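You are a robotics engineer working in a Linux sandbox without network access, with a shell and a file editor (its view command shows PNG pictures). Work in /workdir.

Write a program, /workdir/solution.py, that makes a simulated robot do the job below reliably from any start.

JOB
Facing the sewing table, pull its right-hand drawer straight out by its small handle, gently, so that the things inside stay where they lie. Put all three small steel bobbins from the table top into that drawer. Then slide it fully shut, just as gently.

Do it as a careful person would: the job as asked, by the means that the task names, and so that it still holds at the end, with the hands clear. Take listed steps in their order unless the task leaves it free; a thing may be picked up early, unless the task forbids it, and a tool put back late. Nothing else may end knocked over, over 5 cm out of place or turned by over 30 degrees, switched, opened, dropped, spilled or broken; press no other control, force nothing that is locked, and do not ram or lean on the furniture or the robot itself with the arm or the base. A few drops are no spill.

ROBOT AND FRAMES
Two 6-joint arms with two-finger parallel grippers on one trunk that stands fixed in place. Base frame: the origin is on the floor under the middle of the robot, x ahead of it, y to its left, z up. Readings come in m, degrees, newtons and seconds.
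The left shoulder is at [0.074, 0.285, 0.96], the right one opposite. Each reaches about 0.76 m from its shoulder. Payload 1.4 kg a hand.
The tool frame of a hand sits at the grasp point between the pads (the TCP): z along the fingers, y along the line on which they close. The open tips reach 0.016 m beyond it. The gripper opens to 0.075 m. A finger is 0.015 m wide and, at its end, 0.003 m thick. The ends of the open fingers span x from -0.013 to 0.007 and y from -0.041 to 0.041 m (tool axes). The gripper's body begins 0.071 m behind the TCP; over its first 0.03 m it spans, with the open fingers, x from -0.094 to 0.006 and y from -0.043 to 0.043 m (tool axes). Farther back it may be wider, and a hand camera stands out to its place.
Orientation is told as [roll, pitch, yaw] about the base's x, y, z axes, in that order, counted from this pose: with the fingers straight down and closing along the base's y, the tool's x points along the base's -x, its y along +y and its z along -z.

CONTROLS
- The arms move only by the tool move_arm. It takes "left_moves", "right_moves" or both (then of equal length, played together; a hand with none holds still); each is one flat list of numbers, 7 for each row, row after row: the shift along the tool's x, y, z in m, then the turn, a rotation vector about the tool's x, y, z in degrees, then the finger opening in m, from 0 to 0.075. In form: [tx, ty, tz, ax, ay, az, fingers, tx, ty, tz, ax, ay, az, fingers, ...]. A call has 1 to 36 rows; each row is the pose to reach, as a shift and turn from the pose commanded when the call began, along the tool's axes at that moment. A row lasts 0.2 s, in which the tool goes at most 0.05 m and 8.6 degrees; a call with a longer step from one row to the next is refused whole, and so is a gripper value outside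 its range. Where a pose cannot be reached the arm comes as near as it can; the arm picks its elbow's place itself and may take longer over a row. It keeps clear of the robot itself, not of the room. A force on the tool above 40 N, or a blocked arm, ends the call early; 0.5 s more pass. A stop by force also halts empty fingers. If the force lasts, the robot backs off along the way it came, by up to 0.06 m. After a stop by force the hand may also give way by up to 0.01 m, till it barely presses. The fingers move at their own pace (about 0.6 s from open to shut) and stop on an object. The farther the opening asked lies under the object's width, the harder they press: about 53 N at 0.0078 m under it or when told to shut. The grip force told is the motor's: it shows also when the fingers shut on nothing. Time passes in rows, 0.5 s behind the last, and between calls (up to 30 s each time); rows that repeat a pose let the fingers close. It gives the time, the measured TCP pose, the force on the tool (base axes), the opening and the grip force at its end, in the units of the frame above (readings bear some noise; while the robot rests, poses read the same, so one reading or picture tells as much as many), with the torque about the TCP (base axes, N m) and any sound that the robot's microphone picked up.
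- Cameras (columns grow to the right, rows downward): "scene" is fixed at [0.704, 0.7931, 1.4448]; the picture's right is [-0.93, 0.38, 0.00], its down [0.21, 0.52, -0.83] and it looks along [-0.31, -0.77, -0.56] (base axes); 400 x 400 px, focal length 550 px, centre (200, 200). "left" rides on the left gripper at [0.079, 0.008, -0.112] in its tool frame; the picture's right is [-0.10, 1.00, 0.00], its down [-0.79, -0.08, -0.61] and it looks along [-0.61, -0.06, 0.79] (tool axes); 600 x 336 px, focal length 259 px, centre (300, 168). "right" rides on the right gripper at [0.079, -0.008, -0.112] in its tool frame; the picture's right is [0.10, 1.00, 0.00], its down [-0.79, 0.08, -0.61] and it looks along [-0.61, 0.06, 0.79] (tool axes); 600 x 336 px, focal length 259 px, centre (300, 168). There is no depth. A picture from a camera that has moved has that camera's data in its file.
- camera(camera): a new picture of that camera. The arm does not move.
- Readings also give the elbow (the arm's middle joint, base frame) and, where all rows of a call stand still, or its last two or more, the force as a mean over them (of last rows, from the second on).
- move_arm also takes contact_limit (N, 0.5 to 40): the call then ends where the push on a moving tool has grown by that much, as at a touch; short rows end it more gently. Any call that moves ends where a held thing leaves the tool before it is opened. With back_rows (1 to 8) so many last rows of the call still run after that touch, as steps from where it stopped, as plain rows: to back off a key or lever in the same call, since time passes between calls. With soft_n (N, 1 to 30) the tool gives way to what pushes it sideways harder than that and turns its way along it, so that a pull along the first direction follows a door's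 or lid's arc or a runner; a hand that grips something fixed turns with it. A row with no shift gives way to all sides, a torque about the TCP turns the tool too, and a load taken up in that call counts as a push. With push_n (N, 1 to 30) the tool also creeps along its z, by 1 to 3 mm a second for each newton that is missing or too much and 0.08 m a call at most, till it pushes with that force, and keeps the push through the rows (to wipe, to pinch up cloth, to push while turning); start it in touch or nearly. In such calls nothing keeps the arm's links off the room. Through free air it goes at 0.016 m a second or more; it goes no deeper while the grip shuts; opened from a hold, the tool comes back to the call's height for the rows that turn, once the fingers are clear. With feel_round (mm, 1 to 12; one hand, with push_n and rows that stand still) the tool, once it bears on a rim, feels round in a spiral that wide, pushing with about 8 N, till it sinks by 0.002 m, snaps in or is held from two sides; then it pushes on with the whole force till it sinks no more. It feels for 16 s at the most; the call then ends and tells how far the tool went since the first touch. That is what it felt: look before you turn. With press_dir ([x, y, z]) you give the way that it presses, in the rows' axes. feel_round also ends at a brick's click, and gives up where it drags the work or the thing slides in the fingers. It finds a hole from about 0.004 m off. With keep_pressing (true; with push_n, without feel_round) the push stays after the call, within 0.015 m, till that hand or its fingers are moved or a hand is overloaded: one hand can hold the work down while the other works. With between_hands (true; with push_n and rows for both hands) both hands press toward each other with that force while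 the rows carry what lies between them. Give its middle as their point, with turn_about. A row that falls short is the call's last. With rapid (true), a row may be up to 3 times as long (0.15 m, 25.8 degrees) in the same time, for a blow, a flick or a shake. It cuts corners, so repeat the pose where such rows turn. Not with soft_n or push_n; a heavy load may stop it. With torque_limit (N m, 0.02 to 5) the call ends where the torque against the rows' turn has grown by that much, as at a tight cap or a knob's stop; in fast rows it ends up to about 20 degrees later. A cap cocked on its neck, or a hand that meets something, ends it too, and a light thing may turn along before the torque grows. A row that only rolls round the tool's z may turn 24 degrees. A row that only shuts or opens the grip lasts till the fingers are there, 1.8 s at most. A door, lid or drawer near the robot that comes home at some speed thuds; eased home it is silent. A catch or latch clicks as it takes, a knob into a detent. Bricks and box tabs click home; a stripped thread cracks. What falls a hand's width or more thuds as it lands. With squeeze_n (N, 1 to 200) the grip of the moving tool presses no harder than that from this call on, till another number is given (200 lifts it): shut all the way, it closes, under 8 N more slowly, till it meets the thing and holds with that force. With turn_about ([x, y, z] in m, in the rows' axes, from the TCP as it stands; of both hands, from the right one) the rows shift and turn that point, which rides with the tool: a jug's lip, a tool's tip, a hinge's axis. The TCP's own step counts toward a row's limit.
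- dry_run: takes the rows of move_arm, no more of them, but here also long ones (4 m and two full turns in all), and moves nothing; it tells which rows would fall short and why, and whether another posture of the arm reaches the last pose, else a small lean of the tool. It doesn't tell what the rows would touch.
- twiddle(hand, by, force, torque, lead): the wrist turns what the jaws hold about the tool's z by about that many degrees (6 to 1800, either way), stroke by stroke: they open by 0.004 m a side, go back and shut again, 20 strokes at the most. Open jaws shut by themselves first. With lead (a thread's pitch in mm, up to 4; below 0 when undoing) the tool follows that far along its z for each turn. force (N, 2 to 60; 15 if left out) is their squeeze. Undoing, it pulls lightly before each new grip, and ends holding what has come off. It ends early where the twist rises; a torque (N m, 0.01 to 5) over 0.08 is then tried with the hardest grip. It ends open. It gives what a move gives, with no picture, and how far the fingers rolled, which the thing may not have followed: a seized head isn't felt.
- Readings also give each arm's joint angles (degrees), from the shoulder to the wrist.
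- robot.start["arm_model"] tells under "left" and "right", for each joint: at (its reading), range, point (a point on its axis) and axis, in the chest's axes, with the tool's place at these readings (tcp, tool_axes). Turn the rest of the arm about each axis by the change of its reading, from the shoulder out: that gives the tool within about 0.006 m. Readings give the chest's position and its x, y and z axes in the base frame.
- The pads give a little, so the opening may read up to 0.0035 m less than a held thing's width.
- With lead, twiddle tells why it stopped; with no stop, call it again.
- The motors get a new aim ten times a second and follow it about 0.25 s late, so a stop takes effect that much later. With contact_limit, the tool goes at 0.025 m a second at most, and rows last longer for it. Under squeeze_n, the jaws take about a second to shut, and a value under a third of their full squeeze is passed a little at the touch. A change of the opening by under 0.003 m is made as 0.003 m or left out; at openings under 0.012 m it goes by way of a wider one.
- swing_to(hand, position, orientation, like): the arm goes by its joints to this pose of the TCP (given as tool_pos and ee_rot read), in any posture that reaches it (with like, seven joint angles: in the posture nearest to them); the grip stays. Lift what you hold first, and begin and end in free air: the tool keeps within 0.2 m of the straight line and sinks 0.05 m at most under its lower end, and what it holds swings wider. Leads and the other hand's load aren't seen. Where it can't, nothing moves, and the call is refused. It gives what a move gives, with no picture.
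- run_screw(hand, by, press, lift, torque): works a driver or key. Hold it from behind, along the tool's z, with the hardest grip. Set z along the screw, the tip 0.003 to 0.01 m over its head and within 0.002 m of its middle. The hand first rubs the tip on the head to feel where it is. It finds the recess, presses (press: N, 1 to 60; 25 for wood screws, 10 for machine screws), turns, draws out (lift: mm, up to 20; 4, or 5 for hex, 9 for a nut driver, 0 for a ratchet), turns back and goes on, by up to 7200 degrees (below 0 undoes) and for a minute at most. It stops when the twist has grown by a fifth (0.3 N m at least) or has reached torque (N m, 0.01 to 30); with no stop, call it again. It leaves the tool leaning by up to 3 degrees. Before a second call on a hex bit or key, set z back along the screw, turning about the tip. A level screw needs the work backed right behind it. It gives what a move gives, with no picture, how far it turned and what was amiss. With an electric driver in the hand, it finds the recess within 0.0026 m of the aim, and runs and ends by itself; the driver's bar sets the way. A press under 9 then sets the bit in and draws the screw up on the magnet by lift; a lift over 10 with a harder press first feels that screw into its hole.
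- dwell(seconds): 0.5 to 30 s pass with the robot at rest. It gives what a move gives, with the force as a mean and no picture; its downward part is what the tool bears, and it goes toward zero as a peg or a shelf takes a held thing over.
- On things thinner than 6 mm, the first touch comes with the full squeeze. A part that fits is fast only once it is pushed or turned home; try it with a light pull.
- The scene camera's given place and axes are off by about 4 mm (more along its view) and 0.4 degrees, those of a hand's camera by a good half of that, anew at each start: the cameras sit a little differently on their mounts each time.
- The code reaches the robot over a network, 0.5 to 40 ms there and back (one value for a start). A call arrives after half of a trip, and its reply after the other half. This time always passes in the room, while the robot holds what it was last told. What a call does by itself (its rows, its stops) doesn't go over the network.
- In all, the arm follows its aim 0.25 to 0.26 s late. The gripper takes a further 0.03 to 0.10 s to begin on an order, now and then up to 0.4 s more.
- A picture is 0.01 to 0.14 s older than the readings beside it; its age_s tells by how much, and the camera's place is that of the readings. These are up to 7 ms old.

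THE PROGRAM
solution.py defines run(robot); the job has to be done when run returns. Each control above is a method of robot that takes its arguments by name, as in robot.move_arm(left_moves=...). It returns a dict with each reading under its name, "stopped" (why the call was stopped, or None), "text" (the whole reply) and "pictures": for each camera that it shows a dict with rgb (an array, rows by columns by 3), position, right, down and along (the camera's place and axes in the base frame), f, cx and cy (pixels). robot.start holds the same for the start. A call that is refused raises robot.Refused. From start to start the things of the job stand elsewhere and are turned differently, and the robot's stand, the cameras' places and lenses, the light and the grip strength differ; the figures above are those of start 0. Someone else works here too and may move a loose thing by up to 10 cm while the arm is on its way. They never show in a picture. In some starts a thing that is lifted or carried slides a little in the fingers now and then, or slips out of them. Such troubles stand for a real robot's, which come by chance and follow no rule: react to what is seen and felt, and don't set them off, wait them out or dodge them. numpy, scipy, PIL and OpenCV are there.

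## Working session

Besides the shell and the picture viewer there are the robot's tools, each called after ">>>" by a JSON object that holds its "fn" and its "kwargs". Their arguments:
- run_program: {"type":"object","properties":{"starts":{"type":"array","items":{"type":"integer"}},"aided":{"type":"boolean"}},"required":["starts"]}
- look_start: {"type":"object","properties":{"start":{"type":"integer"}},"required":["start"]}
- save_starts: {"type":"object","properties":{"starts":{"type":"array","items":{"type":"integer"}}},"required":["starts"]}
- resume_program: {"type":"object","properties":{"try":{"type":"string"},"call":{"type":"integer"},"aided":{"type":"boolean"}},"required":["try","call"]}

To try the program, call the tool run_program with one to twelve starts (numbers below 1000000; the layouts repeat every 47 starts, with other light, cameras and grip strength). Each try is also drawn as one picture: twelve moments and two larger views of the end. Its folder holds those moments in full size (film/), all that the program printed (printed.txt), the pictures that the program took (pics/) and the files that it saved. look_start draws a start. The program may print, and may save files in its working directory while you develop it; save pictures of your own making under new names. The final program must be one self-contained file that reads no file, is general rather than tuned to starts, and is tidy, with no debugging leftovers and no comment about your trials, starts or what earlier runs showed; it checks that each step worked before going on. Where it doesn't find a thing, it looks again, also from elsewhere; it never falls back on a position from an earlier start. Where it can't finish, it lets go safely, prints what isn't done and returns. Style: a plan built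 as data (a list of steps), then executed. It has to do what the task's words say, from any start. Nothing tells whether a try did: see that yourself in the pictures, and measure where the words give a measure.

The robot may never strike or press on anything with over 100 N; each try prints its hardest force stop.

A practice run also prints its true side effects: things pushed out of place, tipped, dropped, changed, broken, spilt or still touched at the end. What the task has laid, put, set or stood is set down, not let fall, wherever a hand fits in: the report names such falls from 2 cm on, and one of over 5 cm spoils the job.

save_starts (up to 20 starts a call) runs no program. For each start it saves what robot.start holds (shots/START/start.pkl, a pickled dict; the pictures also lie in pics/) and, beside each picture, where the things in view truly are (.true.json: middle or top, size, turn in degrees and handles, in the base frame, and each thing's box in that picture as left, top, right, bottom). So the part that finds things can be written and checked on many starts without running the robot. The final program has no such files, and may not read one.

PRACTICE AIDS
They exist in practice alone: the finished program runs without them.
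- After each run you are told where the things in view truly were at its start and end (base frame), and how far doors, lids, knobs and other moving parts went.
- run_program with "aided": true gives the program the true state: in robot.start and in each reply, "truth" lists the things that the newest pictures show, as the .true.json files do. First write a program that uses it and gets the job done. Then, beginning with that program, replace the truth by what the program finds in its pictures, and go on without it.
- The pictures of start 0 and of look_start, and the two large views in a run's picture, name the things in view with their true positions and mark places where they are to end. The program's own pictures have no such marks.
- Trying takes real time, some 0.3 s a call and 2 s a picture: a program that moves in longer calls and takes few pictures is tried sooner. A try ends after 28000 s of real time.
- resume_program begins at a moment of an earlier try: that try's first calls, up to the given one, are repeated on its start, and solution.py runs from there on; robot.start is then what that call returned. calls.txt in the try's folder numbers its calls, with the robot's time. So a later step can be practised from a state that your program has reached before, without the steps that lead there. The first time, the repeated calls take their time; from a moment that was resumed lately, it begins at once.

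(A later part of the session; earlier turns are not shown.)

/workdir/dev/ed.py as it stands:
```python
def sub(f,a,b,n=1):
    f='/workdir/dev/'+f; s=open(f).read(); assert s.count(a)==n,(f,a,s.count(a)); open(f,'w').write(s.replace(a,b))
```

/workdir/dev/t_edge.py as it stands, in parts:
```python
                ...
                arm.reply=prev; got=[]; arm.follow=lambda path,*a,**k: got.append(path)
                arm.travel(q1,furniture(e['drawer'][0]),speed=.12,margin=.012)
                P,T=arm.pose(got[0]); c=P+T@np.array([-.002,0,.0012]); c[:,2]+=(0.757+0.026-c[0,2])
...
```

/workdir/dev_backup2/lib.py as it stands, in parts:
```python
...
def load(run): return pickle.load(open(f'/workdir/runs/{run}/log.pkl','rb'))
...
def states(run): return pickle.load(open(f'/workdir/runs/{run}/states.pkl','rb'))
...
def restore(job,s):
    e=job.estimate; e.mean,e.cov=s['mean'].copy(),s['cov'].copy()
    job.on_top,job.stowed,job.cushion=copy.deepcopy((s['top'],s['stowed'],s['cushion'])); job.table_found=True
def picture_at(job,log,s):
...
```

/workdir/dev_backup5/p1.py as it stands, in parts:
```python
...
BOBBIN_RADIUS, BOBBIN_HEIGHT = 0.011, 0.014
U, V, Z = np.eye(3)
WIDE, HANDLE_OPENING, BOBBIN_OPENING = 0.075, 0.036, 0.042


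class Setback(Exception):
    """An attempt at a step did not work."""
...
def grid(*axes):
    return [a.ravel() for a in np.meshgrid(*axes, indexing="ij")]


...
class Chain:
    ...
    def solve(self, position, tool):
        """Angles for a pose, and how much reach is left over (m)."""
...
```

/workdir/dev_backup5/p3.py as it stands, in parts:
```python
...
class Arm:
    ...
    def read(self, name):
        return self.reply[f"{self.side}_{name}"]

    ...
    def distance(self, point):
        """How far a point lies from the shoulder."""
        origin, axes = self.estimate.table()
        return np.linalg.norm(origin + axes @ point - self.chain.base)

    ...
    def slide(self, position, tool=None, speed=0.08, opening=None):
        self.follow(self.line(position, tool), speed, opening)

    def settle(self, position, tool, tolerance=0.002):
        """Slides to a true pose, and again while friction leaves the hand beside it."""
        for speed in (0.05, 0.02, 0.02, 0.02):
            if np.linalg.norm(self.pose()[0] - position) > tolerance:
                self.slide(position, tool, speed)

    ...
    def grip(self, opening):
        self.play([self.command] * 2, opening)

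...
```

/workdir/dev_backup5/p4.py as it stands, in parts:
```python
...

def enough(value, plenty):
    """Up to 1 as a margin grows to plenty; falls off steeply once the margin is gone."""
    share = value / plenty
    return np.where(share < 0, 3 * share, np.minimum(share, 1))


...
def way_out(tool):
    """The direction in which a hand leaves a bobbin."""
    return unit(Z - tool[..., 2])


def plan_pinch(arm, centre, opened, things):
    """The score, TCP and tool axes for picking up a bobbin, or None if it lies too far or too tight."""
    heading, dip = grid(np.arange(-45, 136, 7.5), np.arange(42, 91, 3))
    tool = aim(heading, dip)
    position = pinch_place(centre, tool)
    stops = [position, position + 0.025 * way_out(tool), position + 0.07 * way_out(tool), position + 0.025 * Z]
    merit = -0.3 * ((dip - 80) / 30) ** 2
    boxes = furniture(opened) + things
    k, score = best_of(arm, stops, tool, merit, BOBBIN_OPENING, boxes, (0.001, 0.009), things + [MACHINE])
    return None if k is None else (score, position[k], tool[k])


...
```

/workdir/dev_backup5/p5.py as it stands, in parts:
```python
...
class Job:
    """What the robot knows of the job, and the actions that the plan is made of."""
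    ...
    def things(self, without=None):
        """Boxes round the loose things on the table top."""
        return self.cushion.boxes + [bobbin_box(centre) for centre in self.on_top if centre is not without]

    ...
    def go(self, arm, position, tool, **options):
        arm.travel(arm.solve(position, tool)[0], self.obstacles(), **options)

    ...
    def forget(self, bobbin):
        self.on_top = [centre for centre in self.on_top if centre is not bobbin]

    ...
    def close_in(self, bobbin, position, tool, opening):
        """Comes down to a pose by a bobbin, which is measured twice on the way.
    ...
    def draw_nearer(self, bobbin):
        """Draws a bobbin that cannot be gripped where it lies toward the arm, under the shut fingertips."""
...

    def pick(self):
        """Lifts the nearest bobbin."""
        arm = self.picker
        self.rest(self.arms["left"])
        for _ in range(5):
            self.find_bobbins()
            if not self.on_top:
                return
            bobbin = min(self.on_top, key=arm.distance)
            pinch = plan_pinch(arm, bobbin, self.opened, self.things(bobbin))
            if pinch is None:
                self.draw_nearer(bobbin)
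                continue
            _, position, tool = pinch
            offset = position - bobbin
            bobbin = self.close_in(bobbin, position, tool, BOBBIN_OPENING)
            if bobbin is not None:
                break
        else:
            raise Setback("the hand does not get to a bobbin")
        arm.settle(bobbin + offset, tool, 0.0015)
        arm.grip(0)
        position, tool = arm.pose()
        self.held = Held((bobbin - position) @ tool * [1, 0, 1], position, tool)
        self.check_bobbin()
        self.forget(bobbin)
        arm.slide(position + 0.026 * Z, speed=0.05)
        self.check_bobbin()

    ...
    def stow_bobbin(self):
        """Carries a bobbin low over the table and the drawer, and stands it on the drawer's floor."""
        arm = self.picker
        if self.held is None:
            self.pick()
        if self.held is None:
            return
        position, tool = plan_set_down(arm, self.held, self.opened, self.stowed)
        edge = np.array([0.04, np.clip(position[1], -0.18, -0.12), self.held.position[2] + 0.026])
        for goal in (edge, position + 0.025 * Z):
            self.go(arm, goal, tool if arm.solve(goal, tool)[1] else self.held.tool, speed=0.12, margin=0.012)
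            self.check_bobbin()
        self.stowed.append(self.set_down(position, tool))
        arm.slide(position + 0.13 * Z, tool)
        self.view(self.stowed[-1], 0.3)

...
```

```bash
cd /workdir/dev; python3 - <<'EOF'
from ed import sub
sub('p1.py','''WIDE, HANDLE_OPENING, BOBBIN_OPENING = 0.075, 0.036, 0.042
''','''WIDE, HANDLE_OPENING, BOBBIN_OPENING = 0.075, 0.036, 0.042
ASKEW = 2 * BOBBIN_RADIUS + 0.003
''')
sub('p4.py','''def plan_pinch(arm, centre, opened, things):
    """The score, TCP and tool axes for picking up a bobbin, or None if it lies too far or too tight."""
    heading, dip = grid(np.arange(-45, 136, 7.5), np.arange(42, 91, 3))
''','''def other_headings(tool):
    """Headings about an eighth of a turn from that of these tool axes."""
    return np.degrees(np.arctan2(-tool[0, 1], tool[1, 1])) + np.array([-52, -45, -38, 38, 45, 52])


def plan_pinch(arm, centre, opened, things, headings=np.arange(-45, 136, 7.5)):
    """The score, TCP and tool axes for picking up a bobbin, or None if it lies too far or too tight."""
    heading, dip = grid(headings, np.arange(42, 91, 3))
''')
sub('p5.py','''    def pick(self):
        """Lifts the nearest bobbin."""
''','''    def pinch(self, bobbin, position, tool, once_more=True):
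        """Shuts the fingers on a bobbin.  One that they catch askew is taken again from another side.
        Returns its entry in the list, or None if it lies elsewhere."""
        arm, offset = self.picker, position - bobbin
        bobbin = self.close_in(bobbin, position, tool, BOBBIN_OPENING)
        if bobbin is None:
            return None
        arm.settle(bobbin + offset, tool, 0.0015)
        arm.grip(0)
        if once_more and arm.read("grip_width") > ASKEW:
            plan = plan_pinch(arm, bobbin, self.opened, self.things(bobbin), other_headings(tool))
            if plan:
                arm.grip(BOBBIN_OPENING)
                arm.slide(bobbin + offset + 0.06 * way_out(tool), tool)
                return self.pinch(bobbin, *plan[1:], once_more=False)
        return bobbin

    def pick(self):
        """Lifts the nearest bobbin."""
''')
sub('p5.py','''            pinch = plan_pinch(arm, bobbin, self.opened, self.things(bobbin))
            if pinch is None:
                self.draw_nearer(bobbin)
                continue
            _, position, tool = pinch
            offset = position - bobbin
            bobbin = self.close_in(bobbin, position, tool, BOBBIN_OPENING)
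            if bobbin is not None:
                break
        else:
            raise Setback("the hand does not get to a bobbin")
        arm.settle(bobbin + offset, tool, 0.0015)
        arm.grip(0)
''','''            plan = plan_pinch(arm, bobbin, self.opened, self.things(bobbin))
            if plan is None:
                self.draw_nearer(bobbin)
                continue
            bobbin = self.pinch(bobbin, *plan[1:])
            if bobbin is not None:
                break
        else:
            raise Setback("the hand does not get to a bobbin")
''')
sub('p5.py','''        for goal in (edge, position + 0.025 * Z):
            self.go(arm, goal, tool if arm.solve(goal, tool)[1] else self.held.tool, speed=0.12, margin=0.012)
''','''        for goal, margin in ((edge, 0.013), (position + 0.025 * Z, 0.025)):
            self.go(arm, goal, tool if arm.solve(goal, tool)[1] else self.held.tool, speed=0.12, margin=margin)
''')
EOF
sed -i 's/margin=.012/margin=.025/' t_edge.py; python3 t_edge.py | grep u
cat > t_re.py <<'EOF'
from lib import *
import glob
n=m=0
for d in sorted(glob.glob('/workdir/runs/018_*')):
    run=d.split('/')[-1]
    log=load(run); S=states(run)
    job=Job(types.SimpleNamespace(start=log[0][2])); arm=job.picker
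    s=max(S,key=lambda s:len(s['top'])); restore(job,s)
    out=[]
    while job.on_top:
        b=min(job.on_top,key=arm.distance); p=plan_pinch(arm,b,.3,job.things(b))
        if p:
            t=p[2]; r=plan_pinch(arm,b,.3,job.things(b),other_headings(t))
            h=lambda t:'h%.0f d%.0f'%(other_headings(t).mean(),np.degrees(np.arcsin(-t[2,2])))
            out.append('%.2f %s s%.1f -> %s'%(arm.distance(b),h(t),p[0],r and h(r[2])+' s%.1f'%r[0]))
        else: out.append('drag')
        job.forget(b)
    print(run,*out,sep=' | ')
EOF
python3 t_re.py
```

```text
018_start134 26(40) u-85 26(40) u-65 26(40) u-80
018_start175 26(40) u-74 26(40) u-93 26(40) u-111
018_start60 26(40) u-93 26(40) u-74 26(40) u-72
018_start67 26(40) u-76 26(40) u-78 26(40) u-80
018_start72 26(40) u-81 26(40) u-68 26(60) u-123
018_start73 26(40) u-73 26(40) u-73 26(40) u-73
018_start77 26(40) u-82 26(40) u-66 26(40) u-120
018_start95 26(40) u-74 19(40) u-111 26(60) u-94Traceback (most recent call last):
  File "/workdir/dev/t_re.py", line 11, in <module>
    b=min(job.on_top,key=arm.distance); p=plan_pinch(arm,b,.3,job.things(b))
                                                              ~~~~~~~~~~^^^
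  File "<string>", line 1049, in things
AttributeError: 'list' object has no attribute 'boxes'
```

```bash
cd /workdir/dev; grep -n "ASKEW\|other_headings\|margin=margin" p?.py; sed -i "s/job.on_top,job.stowed,job.cushion=copy.deepcopy((s\['top'\],s\['stowed'\],s\['cushion'\]))/job.on_top,job.stowed,job.cushion.boxes=copy.deepcopy((s['top'],s['stowed'],s['cushion']))/" lib.py; grep -n "class Cushion" -A32 p?.py; python3 t_re.py
```

```text
p1.py:40:ASKEW = 2 * BOBBIN_RADIUS + 0.003
p4.py:81:def other_headings(tool):
p5.py:258:        if once_more and arm.read("grip_width") > ASKEW:
p5.py:259:            plan = plan_pinch(arm, bobbin, self.opened, self.things(bobbin), other_headings(tool))
p5.py:320:            self.go(arm, goal, tool if arm.solve(goal, tool)[1] else self.held.tool, speed=0.12, margin=margin)
p1.py:415:class Cushion:
p1.py-416-    """Gathers from all pictures where the red pin cushion lies, which the hand has to keep clear of."""
p1.py-417-
p1.py-418-    HALF = np.array([0.031, 0.031, 0.02])
p1.py-419-
p1.py-420-    def __init__(self):
p1.py-421-        u, v = np.meshgrid(np.arange(0.02, 0.56, 0.002), np.arange(-0.33, 0.1, 0.002), indexing="ij")
p1.py-422-        self.points, self.red = np.dstack([u, v, np.full(u.shape, TOP_Z + self.HALF[2])]), np.zeros(u.shape)
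p1.py-423-        self.boxes = []
p1.py-424-
p1.py-425-    def see(self, picture, eye, axes):
p1.py-426-        """A place belongs to the cushion if it looks red both low down and high up."""
p1.py-427-        if eye[2] < TOP_Z + 0.07:
p1.py-428-            return
p1.py-429-        points = self.points + np.array([-0.015, 0.015])[:, None, None, None] * Z
p1.py-430-        row, column, seen = picture.cells(picture.project(points, eye, axes))
p1.py-431-        seen &= in_sight(self.points.reshape(-1, 3), eye, [MACHINE]).reshape(self.red.shape)
p1.py-432-        red = (picture.tint[row, column, 0] > 0.9) & (picture.tint[row, column, 1] < 0.5)
p1.py-433-        self.red += np.where((seen & ~red).any(0), 0.5 * (-0.5 - self.red), seen.any(0) * 0.7 * (1 - self.red))
p1.py-434-        score = cv2.GaussianBlur(cv2.blur(self.red, (25, 25)), (0, 0), 4)
p1.py-435-        centre = self.points[np.unravel_index(score.argmax(), score.shape)]
p1.py-436-        self.boxes = [np.array([centre - self.HALF, centre + self.HALF])] if score.max() > 0.1 else []
018_start134 | 0.52 h52 d81 s4.0 -> h15 d81 s4.0 | 0.68 h52 d45 s3.6 -> h15 d42 s2.5 | drag
018_start175 | 0.52 h52 d81 s4.0 -> h90 d81 s4.0 | drag | drag
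018_start60 | 0.62 h45 d60 s3.9 -> h7 d57 s3.8 | 0.69 h45 d45 s3.6 -> None | 0.71 h52 d42 s2.8 -> None
018_start67 | 0.49 h38 d81 s4.0 -> h-0 d81 s4.0 | 0.56 h52 d75 s4.0 -> h15 d75 s4.0 | 0.69 h30 d45 s2.8 -> h68 d42 s2.0
018_start72 | 0.57 h68 d75 s4.0 -> h30 d75 s4.0 | 0.64 h68 d57 s3.8 -> h30 d54 s3.7 | 0.71 h60 d42 s1.7 -> None
018_start73 | 0.66 h45 d51 s3.7 -> h83 d45 s3.6 | 0.67 h38 d48 s3.7 -> h76 d42 s3.3 | 0.70 h45 d42 s3.3 -> None
018_start77 | 0.63 h22 d57 s3.8 -> h60 d60 s3.4 | 0.66 h52 d54 s3.8 -> h15 d48 s3.6 | 0.71 h52 d42 s1.6 -> None
018_start95 | 0.65 h22 d51 s3.7 -> None | 0.66 h52 d51 s3.7 -> h90 d45 s3.6 | drag
```

```bash
cd /workdir/dev; python3 - <<'EOF'
from ed import sub
sub('p5.py','''            if plan:
                arm.grip(BOBBIN_OPENING)
''','''            if plan and plan[0] > ROOMY:
                arm.grip(BOBBIN_OPENING)
''')
sub('p4.py','''def enough(value, plenty):''','''# A pose scores up to 4: 1 each for the margins of reach, joint range, fingers and the rest of the arm.
ROOMY = 3


def enough(value, plenty):''')
EOF
cd ..; cp dev/loader.py solution.py; head -8 dev/p4.py
```

```text
# ---------------------------------------------------------------- choosing poses

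# A pose scores up to 4: 1 each for the margins of reach, joint range, fingers and the rest of the arm.
ROOMY = 3


def enough(value, plenty):
```

>>> {"fn": "run_program", "kwargs": {"starts": [451,50,58,72,120,73], "aided": true}}

```text
start 451: the program ran to its end; ended at 346 s after 175 calls; force stops 0; side effects: none; picture: runs/041_start451/film.png
truly, at the start (base frame, m): sewing table right drawer middle [0.752, -0.246, 0.651], slid to 0.0 (shut 0.0, open 0.34); bobbin middle [0.579, -0.223, 0.757], turned 39.0 degrees; bobbin middle [0.511, -0.245, 0.757], turned 64.0 degrees; bobbin middle [0.454, -0.363, 0.757], turned -138.0 degrees; rough stone middle [0.328, -0.547, 0.865], turned 116.0 degrees; rough stone middle [0.371, -0.592, 0.864], turned -103.0 degrees; rough stone middle [0.275, -0.601, 0.863], turned 160.0 degrees; stone tray middle [0.297, -0.622, 0.862], turned -135.0 degrees; rough stone middle [0.318, -0.644, 0.864], turned 169.0 degrees
truly, at the end (base frame, m): sewing table right drawer middle [0.752, -0.246, 0.651], slid to -0.0 (shut 0.0, open 0.34); rough stone middle [0.328, -0.547, 0.865], turned 116.0 degrees; rough stone middle [0.371, -0.592, 0.864], turned -103.0 degrees; rough stone middle [0.275, -0.601, 0.863], turned 160.0 degrees; stone tray middle [0.297, -0.622, 0.862], turned -135.0 degrees; rough stone middle [0.318, -0.644, 0.864], turned 169.0 degrees; rough stone middle [0.222, -0.654, 0.863], turned 64.0 degrees; pin cushion middle [0.636, -0.467, 0.77]; sewing machine stitch dial middle [0.794, -0.313, 0.96], turned to 0.0 degrees (shut 0.0, open 180.0)
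truly, parts that move: sewing table right drawer slides from 0 (shut) to 340 (open) mm: 0 at the start, 0 to 292.2 on the way, -0 at the end; sewing machine stitch dial turns from 0 (shut) to 180 (open) degrees: 0 at the start, 0 to 0 on the way, 0 at the end; sewing machine power switch slides from 0 (shut) to 12 (open) mm: -0 at the start, -0 to -0 on the way, -0 at the end; stone tumbler power switch slides from 0 (shut) to 12 (open) mm: -0 at the start, -0 to -0 on the way, -0 at the end; sewing machine hand wheel turns from 0 (shut) to 360 (open) degrees: -0 at the start, -0 to -0 on the way, -0 at the end; stone tumbler lid turns from 0 (shut) to 95 (open) degrees: -0 at the start, -0 to -0 on the way, -0 at the end
inspected 44.2+-0.5 true 44.5
inspected -0.5+-0.7 true 0.0
All steps are done.

start 50: the program ran to its end; ended at 343 s after 176 calls; force stops 1, the hardest at 40 N; side effects: none; picture: runs/041_start50/film.png
truly, at the start (base frame, m): sewing table right drawer middle [0.787, -0.211, 0.651], slid to 0.0 (shut 0.0, open 0.34); bobbin middle [0.551, -0.207, 0.757], turned -138.0 degrees; bobbin middle [0.503, -0.243, 0.757], turned -135.0 degrees; bobbin middle [0.527, -0.271, 0.757], turned -41.0 degrees; rough stone middle [0.364, -0.512, 0.865], turned 116.0 degrees; rough stone middle [0.406, -0.557, 0.864], turned -103.0 degrees; rough stone middle [0.31, -0.566, 0.863], turned 160.0 degrees; stone tray middle [0.332, -0.587, 0.862], turned -135.0 degrees; rough stone middle [0.353, -0.608, 0.864], turned 169.0 degrees; rough stone middle [0.258, -0.619, 0.863], turned 64.0 degrees; pin cushion middle [0.672, -0.431, 0.77]
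truly, at the end (base frame, m): sewing table right drawer middle [0.787, -0.211, 0.651], slid to 0.0 (shut 0.0, open 0.34); rough stone middle [0.364, -0.512, 0.865], turned 116.0 degrees; rough stone middle [0.406, -0.557, 0.864], turned -103.0 degrees; rough stone middle [0.31, -0.566, 0.863], turned 160.0 degrees; stone tray middle [0.332, -0.587, 0.862], turned -135.0 degrees; rough stone middle [0.353, -0.608, 0.864], turned 169.0 degrees; rough stone middle [0.3, -0.661, 0.863], turned -176.0 degrees; stone tumbler power switch middle [0.488, -0.679, 0.887], slid to -0.0 (shut 0.0, open 0.012); pin cushion middle [0.672, -0.431, 0.77]
truly, parts that move: sewing table right drawer slides from 0 (shut) to 340 (open) mm: 0 at the start, 0 to 290.4 on the way, 0 at the end; stone tumbler power switch slides from 0 (shut) to 12 (open) mm: -0 at the start, -0 to -0 on the way, -0 at the end; sewing machine power switch slides from 0 (shut) to 12 (open) mm: -0 at the start, -0 to -0 on the way, -0 at the end; sewing machine stitch dial turns from 0 (shut) to 180 (open) degrees: 0 at the start, 0 to 0 on the way, 0 at the end; sewing machine hand wheel turns from 0 (shut) to 360 (open) degrees: -0 at the start, -0 to -0 on the way, -0 at the end
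inspected 45.6+-0.5 true 48.1
note #165 heard: thud
inspected -2.1+-0.8 true 0.0
All steps are done.

start 58: the program ran to its end; ended at 374 s after 181 calls; force stops 1, the hardest at 40 N; side effects: none; picture: runs/041_start58/film.png
truly, at the start (base frame, m): sewing table right drawer middle [0.858, -0.211, 0.651], slid to 0.0 (shut 0.0, open 0.34); bobbin middle [0.548, -0.319, 0.757], turned 70.0 degrees; bobbin middle [0.508, -0.296, 0.757], turned 135.0 degrees; bobbin middle [0.609, -0.363, 0.757], turned -135.0 degrees; rough stone middle [0.434, -0.512, 0.865], turned 116.0 degrees; rough stone middle [0.381, -0.566, 0.863], turned 160.0 degrees; rough stone middle [0.477, -0.557, 0.864], turned -103.0 degrees; stone tray middle [0.403, -0.587, 0.862], turned -135.0 degrees; rough stone middle [0.424, -0.608, 0.864], turned 169.0 degrees
truly, at the end (base frame, m): sewing table right drawer middle [0.858, -0.211, 0.651], slid to 0.0 (shut 0.0, open 0.34); bobbin middle [0.708, -0.28, 0.645], turned 120.0 degrees; bobbin middle [0.756, -0.307, 0.645], turned -152.0 degrees; bobbin middle [0.818, -0.279, 0.645], turned -70.0 degrees; rough stone middle [0.434, -0.512, 0.865], turned 116.0 degrees; rough stone middle [0.381, -0.566, 0.863], turned 160.0 degrees; rough stone middle [0.477, -0.557, 0.864], turned -103.0 degrees; stone tray middle [0.403, -0.587, 0.862], turned -135.0 degrees; rough stone middle [0.424, -0.608, 0.864], turned 169.0 degrees; rough stone middle [0.328, -0.619, 0.863], turned 64.0 degrees; rough stone middle [0.371, -0.661, 0.863], turned -176.0 degrees
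truly, parts that move: sewing table right drawer slides from 0 (shut) to 340 (open) mm: 0 at the start, 0 to 287.3 on the way, 0 at the end; sewing machine power switch slides from 0 (shut) to 12 (open) mm: -0 at the start, -0 to -0 on the way, -0 at the end; sewing machine stitch dial turns from 0 (shut) to 180 (open) degrees: 0 at the start, 0 to 0 on the way, 0 at the end; stone tumbler power switch slides from 0 (shut) to 12 (open) mm: -0 at the start, -0 to -0 on the way, -0 at the end; sewing machine hand wheel turns from 0 (shut) to 360 (open) degrees: -0 at the start, -0 to -0 on the way, -0 at the end
inspected 44.2+-0.5 true 45.3
note #173 heard: thud
inspected -0.9+-0.8 true 0.0
All steps are done.

start 72: the program ran to its end; ended at 353 s after 171 calls; force stops 0; side effects: none; picture: runs/041_start72/film.png
truly, at the start (base frame, m): sewing table right drawer middle [0.787, -0.14, 0.651], slid to 0.0 (shut 0.0, open 0.34); bobbin middle [0.757, -0.269, 0.757], turned 20.0 degrees; bobbin middle [0.641, -0.086, 0.757], turned -49.0 degrees; bobbin middle [0.581, -0.132, 0.757], turned -22.0 degrees; rough stone middle [0.364, -0.441, 0.865], turned 116.0 degrees; rough stone middle [0.406, -0.486, 0.864], turned -103.0 degrees; stone tray middle [0.332, -0.516, 0.862], turned -135.0 degrees
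truly, at the end (base frame, m): sewing table right drawer middle [0.787, -0.14, 0.651], slid to 0.0 (shut 0.0, open 0.34); rough stone middle [0.364, -0.441, 0.865], turned 116.0 degrees; rough stone middle [0.406, -0.486, 0.864], turned -103.0 degrees; rough stone middle [0.31, -0.495, 0.863], turned 160.0 degrees; stone tray middle [0.332, -0.516, 0.862], turned -135.0 degrees; rough stone middle [0.353, -0.538, 0.864], turned 169.0 degrees; rough stone middle [0.258, -0.548, 0.863], turned 64.0 degrees; rough stone middle [0.3, -0.591, 0.863], turned -176.0 degrees; stone tumbler power switch middle [0.488, -0.608, 0.887], slid to -0.0 (shut 0.0, open 0.012); pin cushion middle [0.672, -0.361, 0.77]; pot saucer middle [0.148, -0.643, 0.862], turned 135.0 degrees; stone tumbler lid middle [0.52, -0.718, 1.025], turned to -0.0 degrees (shut 0.0, open 95.0)
truly, parts that move: sewing table right drawer slides from 0 (shut) to 340 (open) mm: 0 at the start, 0 to 291 on the way, 0 at the end; stone tumbler power switch slides from 0 (shut) to 12 (open) mm: -0 at the start, -0 to -0 on the way, -0 at the end; stone tumbler lid turns from 0 (shut) to 95 (open) degrees: -0 at the start, -0 to -0 on the way, -0 at the end; sewing machine power switch slides from 0 (shut) to 12 (open) mm: -0 at the start, -0 to -0 on the way, -0 at the end; sewing machine stitch dial turns from 0 (shut) to 180 (open) degrees: 0 at the start, 0 to 0 on the way, 0 at the end; sewing machine hand wheel turns from 0 (shut) to 360 (open) degrees: -0 at the start, -0 to -0 on the way, -0 at the end; sewing machine run switch slides from 0 (shut) to 12 (open) mm: -0 at the start, -0 to -0 on the way, -0 at the end; sewing machine needle bar slides from 0 (shut) to 12 (open) mm: 0.2 at the start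, 0.2 to 0.2 on the way, 0.2 at the end
While trying to put bobbin 2 of 3 in: the bobbin is not in the fingers.
inspected 39.9+-0.5 true 41.0
note #161 heard: thud
inspected -1.0+-0.7 true 0.0
All steps are done.

start 120: the program ran to its end; ended at 340 s after 165 calls; force stops 0; side effects: none; picture: runs/041_start120/film.png
truly, at the start (base frame, m): sewing table right drawer middle [0.787, -0.281, 0.651], slid to 0.0 (shut 0.0, open 0.34); bobbin middle [0.686, -0.252, 0.757], turned -48.0 degrees; bobbin middle [0.73, -0.317, 0.757], turned -42.0 degrees; bobbin middle [0.692, -0.369, 0.757], turned 80.0 degrees; rough stone middle [0.364, -0.583, 0.865], turned 116.0 degrees; rough stone middle [0.31, -0.637, 0.863], turned 160.0 degrees; rough stone middle [0.406, -0.627, 0.864], turned -103.0 degrees; stone tray middle [0.332, -0.658, 0.862], turned -135.0 degrees; rough stone middle [0.353, -0.679, 0.864], turned 169.0 degrees; rough stone middle [0.258, -0.689, 0.863], turned 64.0 degrees
truly, at the end (base frame, m): sewing table right drawer middle [0.787, -0.281, 0.651], slid to -0.0 (shut 0.0, open 0.34); rough stone middle [0.364, -0.583, 0.865], turned 116.0 degrees; rough stone middle [0.406, -0.627, 0.864], turned -103.0 degrees; rough stone middle [0.31, -0.637, 0.863], turned 160.0 degrees; stone tray middle [0.332, -0.658, 0.862], turned -135.0 degrees; rough stone middle [0.353, -0.679, 0.864], turned 169.0 degrees; rough stone middle [0.258, -0.689, 0.863], turned 64.0 degrees
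truly, parts that move: sewing table right drawer slides from 0 (shut) to 340 (open) mm: 0 at the start, 0 to 293.9 on the way, -0 at the end; sewing machine power switch slides from 0 (shut) to 12 (open) mm: -0 at the start, -0 to -0 on the way, -0 at the end; sewing machine stitch dial turns from 0 (shut) to 180 (open) degrees: 0 at the start, 0 to 0 on the way, 0 at the end; stone tumbler power switch slides from 0 (shut) to 12 (open) mm: -0 at the start, -0 to -0 on the way, -0 at the end; sewing machine hand wheel turns from 0 (shut) to 360 (open) degrees: -0 at the start, -0 to -0 on the way, -0 at the end; sewing machine needle bar slides from 0 (shut) to 12 (open) mm: 0.2 at the start, 0.2 to 0.2 on the way, 0.2 at the end; sewing machine presser foot slides from 0 (shut) to 14 (open) mm: 0.1 at the start, 0.1 to 0.1 on the way, 0.1 at the end; sewing machine run switch slides from 0 (shut) to 12 (open) mm: -0 at the start, -0 to -0 on the way, -0 at the end
While trying to put bobbin 3 of 3 in: the bobbin is not in the fingers.
inspected 46.5+-0.5 true 46.7
inspected 0.5+-0.7 true 0.0
All steps are done.

start 73: the program ran to its end; ended at 311 s after 146 calls; force stops 0; side effects: none; picture: runs/041_start73/film.png
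truly, at the start (base frame, m): sewing table right drawer middle [0.787, -0.281, 0.651], slid to 0.0 (shut 0.0, open 0.34); bobbin middle [0.686, -0.252, 0.757], turned -48.0 degrees; bobbin middle [0.73, -0.317, 0.757], turned -42.0 degrees; bobbin middle [0.692, -0.369, 0.757], turned 80.0 degrees; rough stone middle [0.364, -0.583, 0.865], turned 116.0 degrees; rough stone middle [0.31, -0.637, 0.863], turned 160.0 degrees; rough stone middle [0.406, -0.627, 0.864], turned -103.0 degrees; stone tray middle [0.332, -0.658, 0.862], turned -135.0 degrees; rough stone middle [0.353, -0.679, 0.864], turned 169.0 degrees; rough stone middle [0.258, -0.689, 0.863], turned 64.0 degrees
truly, at the end (base frame, m): sewing table right drawer middle [0.787, -0.281, 0.651], slid to 0.0 (shut 0.0, open 0.34); rough stone middle [0.364, -0.583, 0.865], turned 116.0 degrees; rough stone middle [0.406, -0.627, 0.864], turned -103.0 degrees; rough stone middle [0.31, -0.637, 0.863], turned 160.0 degrees; stone tray middle [0.332, -0.658, 0.862], turned -135.0 degrees; rough stone middle [0.353, -0.679, 0.864], turned 169.0 degrees; rough stone middle [0.258, -0.689, 0.863], turned 64.0 degrees
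truly, parts that move: sewing table right drawer slides from 0 (shut) to 340 (open) mm: 0 at the start, 0 to 291.9 on the way, 0 at the end; sewing machine power switch slides from 0 (shut) to 12 (open) mm: -0 at the start, -0 to -0 on the way, -0 at the end; sewing machine stitch dial turns from 0 (shut) to 180 (open) degrees: 0 at the start, 0 to 0 on the way, 0 at the end; stone tumbler power switch slides from 0 (shut) to 12 (open) mm: -0 at the start, -0 to -0 on the way, -0 at the end; sewing machine hand wheel turns from 0 (shut) to 360 (open) degrees: -0 at the start, -0 to -0 on the way, -0 at the end; sewing machine run switch slides from 0 (shut) to 12 (open) mm: -0 at the start, -0 to -0 on the way, -0 at the end; sewing machine presser foot slides from 0 (shut) to 14 (open) mm: 0.1 at the start, 0.1 to 0.1 on the way, 0.1 at the end; sewing machine needle bar slides from 0 (shut) to 12 (open) mm: 0.2 at the start, 0.2 to 0.2 on the way, 0.2 at the end
inspected 45.5+-0.5 true 45.3
inspected 0.3+-0.8 true 0.0
All steps are done.
```

```bash
cd /workdir; for s in 451 50 58 72 120 73; do echo == $s; grep -h " grip 0 " runs/041_start$s/trace.txt | awk '$4>0.0125 || $4<0.005' ; done; for s in 50 58; do echo == $s; grep -n "bear\|note\|inspected" runs/041_start$s/trace.txt | tail -22; done
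```

```text
== 451
#45 grip 0 0.0296 56.0 [  77.4 -293.7  767.5] dip 81
#57 grip 0 0.0212 56.5 [  75.6 -295.9  768.7] dip 81
#75 grip 0 0.0208 55.3 [  32.2 -170.7  771.2] dip 81
#95 grip 0 0.0288 56.3 [ 72.1 -99.8 771. ] dip 71
#104 grip 0 0.0212 56.0 [  65.8 -103.5  767.8] dip 72
== 50
#39 grip 0 0.0213 58.9 [  27.9 -219.6  771.9] dip 75
#58 grip 0 0.0295 58.6 [  66.8 -222.5  770.1] dip 80
#70 grip 0 0.0213 59.1 [  68.3 -220.4  770.5] dip 80
#91 grip 0 0.029 59.0 [  43.1 -157.3  772.8] dip 79
#103 grip 0 0.0211 59.3 [  37.9 -163.6  771.9] dip 81
== 58
#52 grip 0 0.0284 51.7 [  15.1 -307.2  767.4] dip 81
#61 grip 0 0.0213 51.8 [  16.3 -307.4  767.1] dip 75
#81 grip 0 0.0209 51.7 [  63.3 -294.5  773.6] dip 80
#101 grip 0 0.0293 52.2 [ 133.5 -285.1  771.3] dip 72
#113 grip 0 0.0211 52.3 [ 135.9 -284.2  775.1] dip 68
== 72
#42 grip 0 0.0207 59.1 [  54.7 -138.1  773.1] dip 75
#61 grip 0 0.0 45.7 [ 62.8 -70.8 762.8] dip 58
#77 grip 0 0.0213 59.3 [  67.7 -119.2  766.8] dip 69
#87 grip 0 0.0 43.2 [-131.8 -213.   803.7] dip 81
#109 grip 0 0.021 59.3 [ 186.4 -164.9  768. ] dip 60
== 120
#41 grip 0 0.0213 54.4 [112.5 -54.6 769.5] dip 54
#59 grip 0 0.0216 54.6 [ 197.7 -128.   768.2] dip 51
#78 grip 0 0.0 39.5 [192.  -64.3 766.4] dip 42
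#94 grip 0 0.0294 53.8 [ 152.3 -130.3  769. ] dip 60
#105 grip 0 0.0213 53.7 [ 156.  -132.   771.4] dip 54
== 73
#40 grip 0 0.0295 54.6 [113.4 -49.4 769.2] dip 51
#52 grip 0 0.0214 54.0 [111.3 -51.5 767.3] dip 45
#71 grip 0 0.0215 53.9 [ 199.8 -128.7  772.9] dip 50
#89 grip 0 0.0295 53.8 [189.7 -65.4 768.5] dip 42
== 50
164:#148 bear [0. 0. 0.] f [17.6  0.   0. ] at [-10.1   2.4 673.9] F [-16.5  -3.1   8.7] rot [ 0.  -0.8  0. ]
165:#149 bear [0. 0. 0.] f [18.7  0.   0. ] at [-10.1   2.1 673.4] F [-15.2  -1.8   4.3] rot [-0.  -0.7 -0.1]
166:#150 bear [0. 0. 0.] f [20.7  0.   0. ] at [ -9.6   2.5 673.6] F [-15.1  -2.    5.9] rot [-0.  -0.6  0. ]
167:#151 bear [0. 0. 0.] f [21.7  0.   0. ] at [ -9.1   2.3 673.2] F [-19.2  -3.2   7.9] rot [-0.1 -0.5 -0. ]
168:#152 bear [0. 0. 0.] f [22.4  0.   0. ] at [ -7.9   2.9 673.9] F [-17.2  -3.2   7.7] rot [-0.1 -0.4  0.1]
169:#153 bear [0. 0. 0.] f [21.9  0.   0. ] at [ -7.8   2.6 673.9] F [-17.7  -2.1   7.5] rot [-0.2 -0.4 -0. ]
170:#154 bear [0. 0. 0.] f [23.7  0.   0. ] at [ -5.8   2.1 673.7] F [-18.5  -3.2   7.8] rot [-0.2  0.  -0. ]
171:#155 bear [0. 0. 0.] f [21.  0.  0.] at [ -4.8   2.4 672.6] F [-18.5  -2.2   8.5] rot [-0.2  0.1 -0. ]
172:#156 bear [0. 0. 0.] f [20.7  0.   0. ] at [ -2.5   2.6 673.1] F [-22.9  -3.9  12.8] rot [-0.2 -0.1 -0.1]
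173:#157 bear [0. 0. 0.] f [17.3  0.   0. ] at [ -2.5   2.8 673.2] F [-16.7  -2.5   8.6] rot [-0.1 -0.1 -0.1]
174:#158 bear [0. 0. 0.] f [19.4  0.   0. ] at [ -1.4   3.1 673. ] F [-16.8  -2.1   7.1] rot [-0.1  0.  -0.1]
175:#159 bear [0. 0. 0.] f [18.9  0.   0. ] at [ -1.1   3.1 673.3] F [-18.   -2.2   9. ] rot [-0.1  0.  -0.1]
176:#160 bear [0. 0. 0.] f [20.1  0.   0. ] at [ -0.2   2.1 672.9] F [-18.   -3.2   8.6] rot [-0.2  0.2 -0.2]
177:#161 bear [0. 0. 0.] f [19.8  0.   0. ] at [  0.6   2.6 672.9] F [-15.9  -2.1   7.3] rot [-0.1  0.2 -0.1]
178:#162 bear [0. 0. 0.] f [20.  0.  0.] at [  1.1   2.4 673.6] F [-16.5  -3.4   8.3] rot [-0.2  0.1 -0.2]
179:#163 bear [0. 0. 0.] f [20.7  0.   0. ] at [  1.8   2.8 673.1] F [-18.   -2.3   7.5] rot [-0.1  0.2 -0.1]
180:#164 bear [0. 0. 0.] f [21.1  0.   0. ] at [  2.1   2.9 673.4] F [-18.9  -2.7   8.8] rot [-0.1  0.2 -0.1]
181:note #165 heard: thud
182:#165 bear [0. 0. 0.] f [22.4  0.   0. ] at [  3.5   2.  673.7] F [-16.2  -1.5   7. ] rot [-0.1  0.2 -0.2] heard: thud
183:#166 bear [0. 0. 0.] f [20.8  0.   0. ] at [  3.9   2.1 674.4] F [-15.4  -2.3   7. ] rot [-0.1  0.1 -0.2]
184:#167 bear [0. 0. 0.] f [21.8  0.   0. ] at [  3.9   2.1 673. ] F [-20.7  -2.7  10.5] rot [-0.2  0.3 -0.2]
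191:inspected -2.1+-0.8 true 0.0
== 58
164:#139 bear [10.  0.  0.] f [7.6 0.  0. ] at [-281.7  -24.3  670.3] F [-11.7   0.8  -2. ] rot [-0.6  0.1  1.5]
165:#140 bear [10.  0.  0.] f [9.4 0.  0. ] at [-281.2  -24.   670.7] F [-14.6   3.6  -3.9] rot [-0.6  0.2  1.7]
166:#141 bear [10.  0.  0.] f [11.3  0.   0. ] at [-280.1  -24.5  669.8] F [-13.6  -6.1   0.3] rot [-0.7  0.2  1.6]
167:#142 bear [10.  0.  0.] f [13.  0.  0.] at [-273.7  -25.   669.4] F [-14.4  -5.3   2.2] rot [-0.8 -0.1  1.3]
168:#143 bear [25.  0.  0.] f [13.7  0.   0. ] at [-248.1  -25.1  669.2] F [-15.2  -0.1  -0.4] rot [-0.9 -0.9  1. ]
169:#144 bear [62.5  0.   0. ] f [13.6  0.   0. ] at [-186.3  -24.6  668.8] F [-14.3  -2.3   1.6] rot [-0.9 -0.6  1.1]
170:#145 bear [150.5   0.    0. ] f [13.7  0.   0. ] at [-40.  -24.4 666.8] F [-15.4 -14.3  10.6] rot [-1.3  0.6  1.8]
171:#146 bear [4.2 0.  0. ] f [15.1  0.   0. ] at [-37.3 -23.5 667.8] F [-15.2 -11.7   8.9] rot [-1.   0.3  1.7]
177:inspected 44.2+-0.5 true 45.3
187:#163 bear [5. 0. 0.] f [0. 0. 0.] at [-45.4 -17.6 670.2] F [ -6.7 -14.3   9. ] rot [-1.4 -0.5  0.4]
188:#164 bear [10.  0.  0.] f [1.1 0.  0. ] at [-44.9 -17.3 670.2] F [ -9.5 -16.7  10.9] rot [-1.3 -0.9  0.3]
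189:#165 bear [10.  0.  0.] f [4. 0. 0.] at [-43.2 -18.1 669.7] F [-12.7 -18.5  11.7] rot [-1.2 -1.4  0. ]
190:#166 bear [10.  0.  0.] f [6.6 0.  0. ] at [-42.3 -18.3 669.6] F [-13.1 -11.8   7.3] rot [-1.2 -1.4  0. ]
191:#167 bear [10.  0.  0.] f [9.5 0.  0. ] at [-40.3 -18.6 669.9] F [-15.1 -14.1   7.9] rot [-1.2 -1.4 -0.1]
192:#168 bear [10.  0.  0.] f [12.  0.  0.] at [-34.7 -19.3 669.6] F [-15.  -13.3   6.8] rot [-1.3 -1.2  0.1]
193:#169 bear [21.9  0.   0. ] f [13.4  0.   0. ] at [-13.5 -19.7 669.1] F [-15.3 -18.1  10.1] rot [-1.6 -0.6  0.7]
194:#170 bear [0. 0. 0.] f [15.6  0.   0. ] at [-10.3 -19.6 669.7] F [-16.1 -14.8   8.2] rot [-1.6 -0.6  0.6]
195:#171 bear [0. 0. 0.] f [16.6  0.   0. ] at [ -7.6 -19.  670.7] F [-16.2 -13.9   7.3] rot [-1.4 -0.4  0.6]
196:#172 bear [0. 0. 0.] f [17.6  0.   0. ] at [ -3.2 -19.2 670.4] F [-15.8 -11.8   5.1] rot [-1.6 -0.2  0.7]
197:note #173 heard: thud
198:#173 bear [0. 0. 0.] f [18.1  0.   0. ] at [  4.7 -19.8 669.7] F [-16.1 -15.6   9.2] rot [-1.6 -0.1  0.5] heard: thud
204:inspected -0.9+-0.8 true 0.0
```

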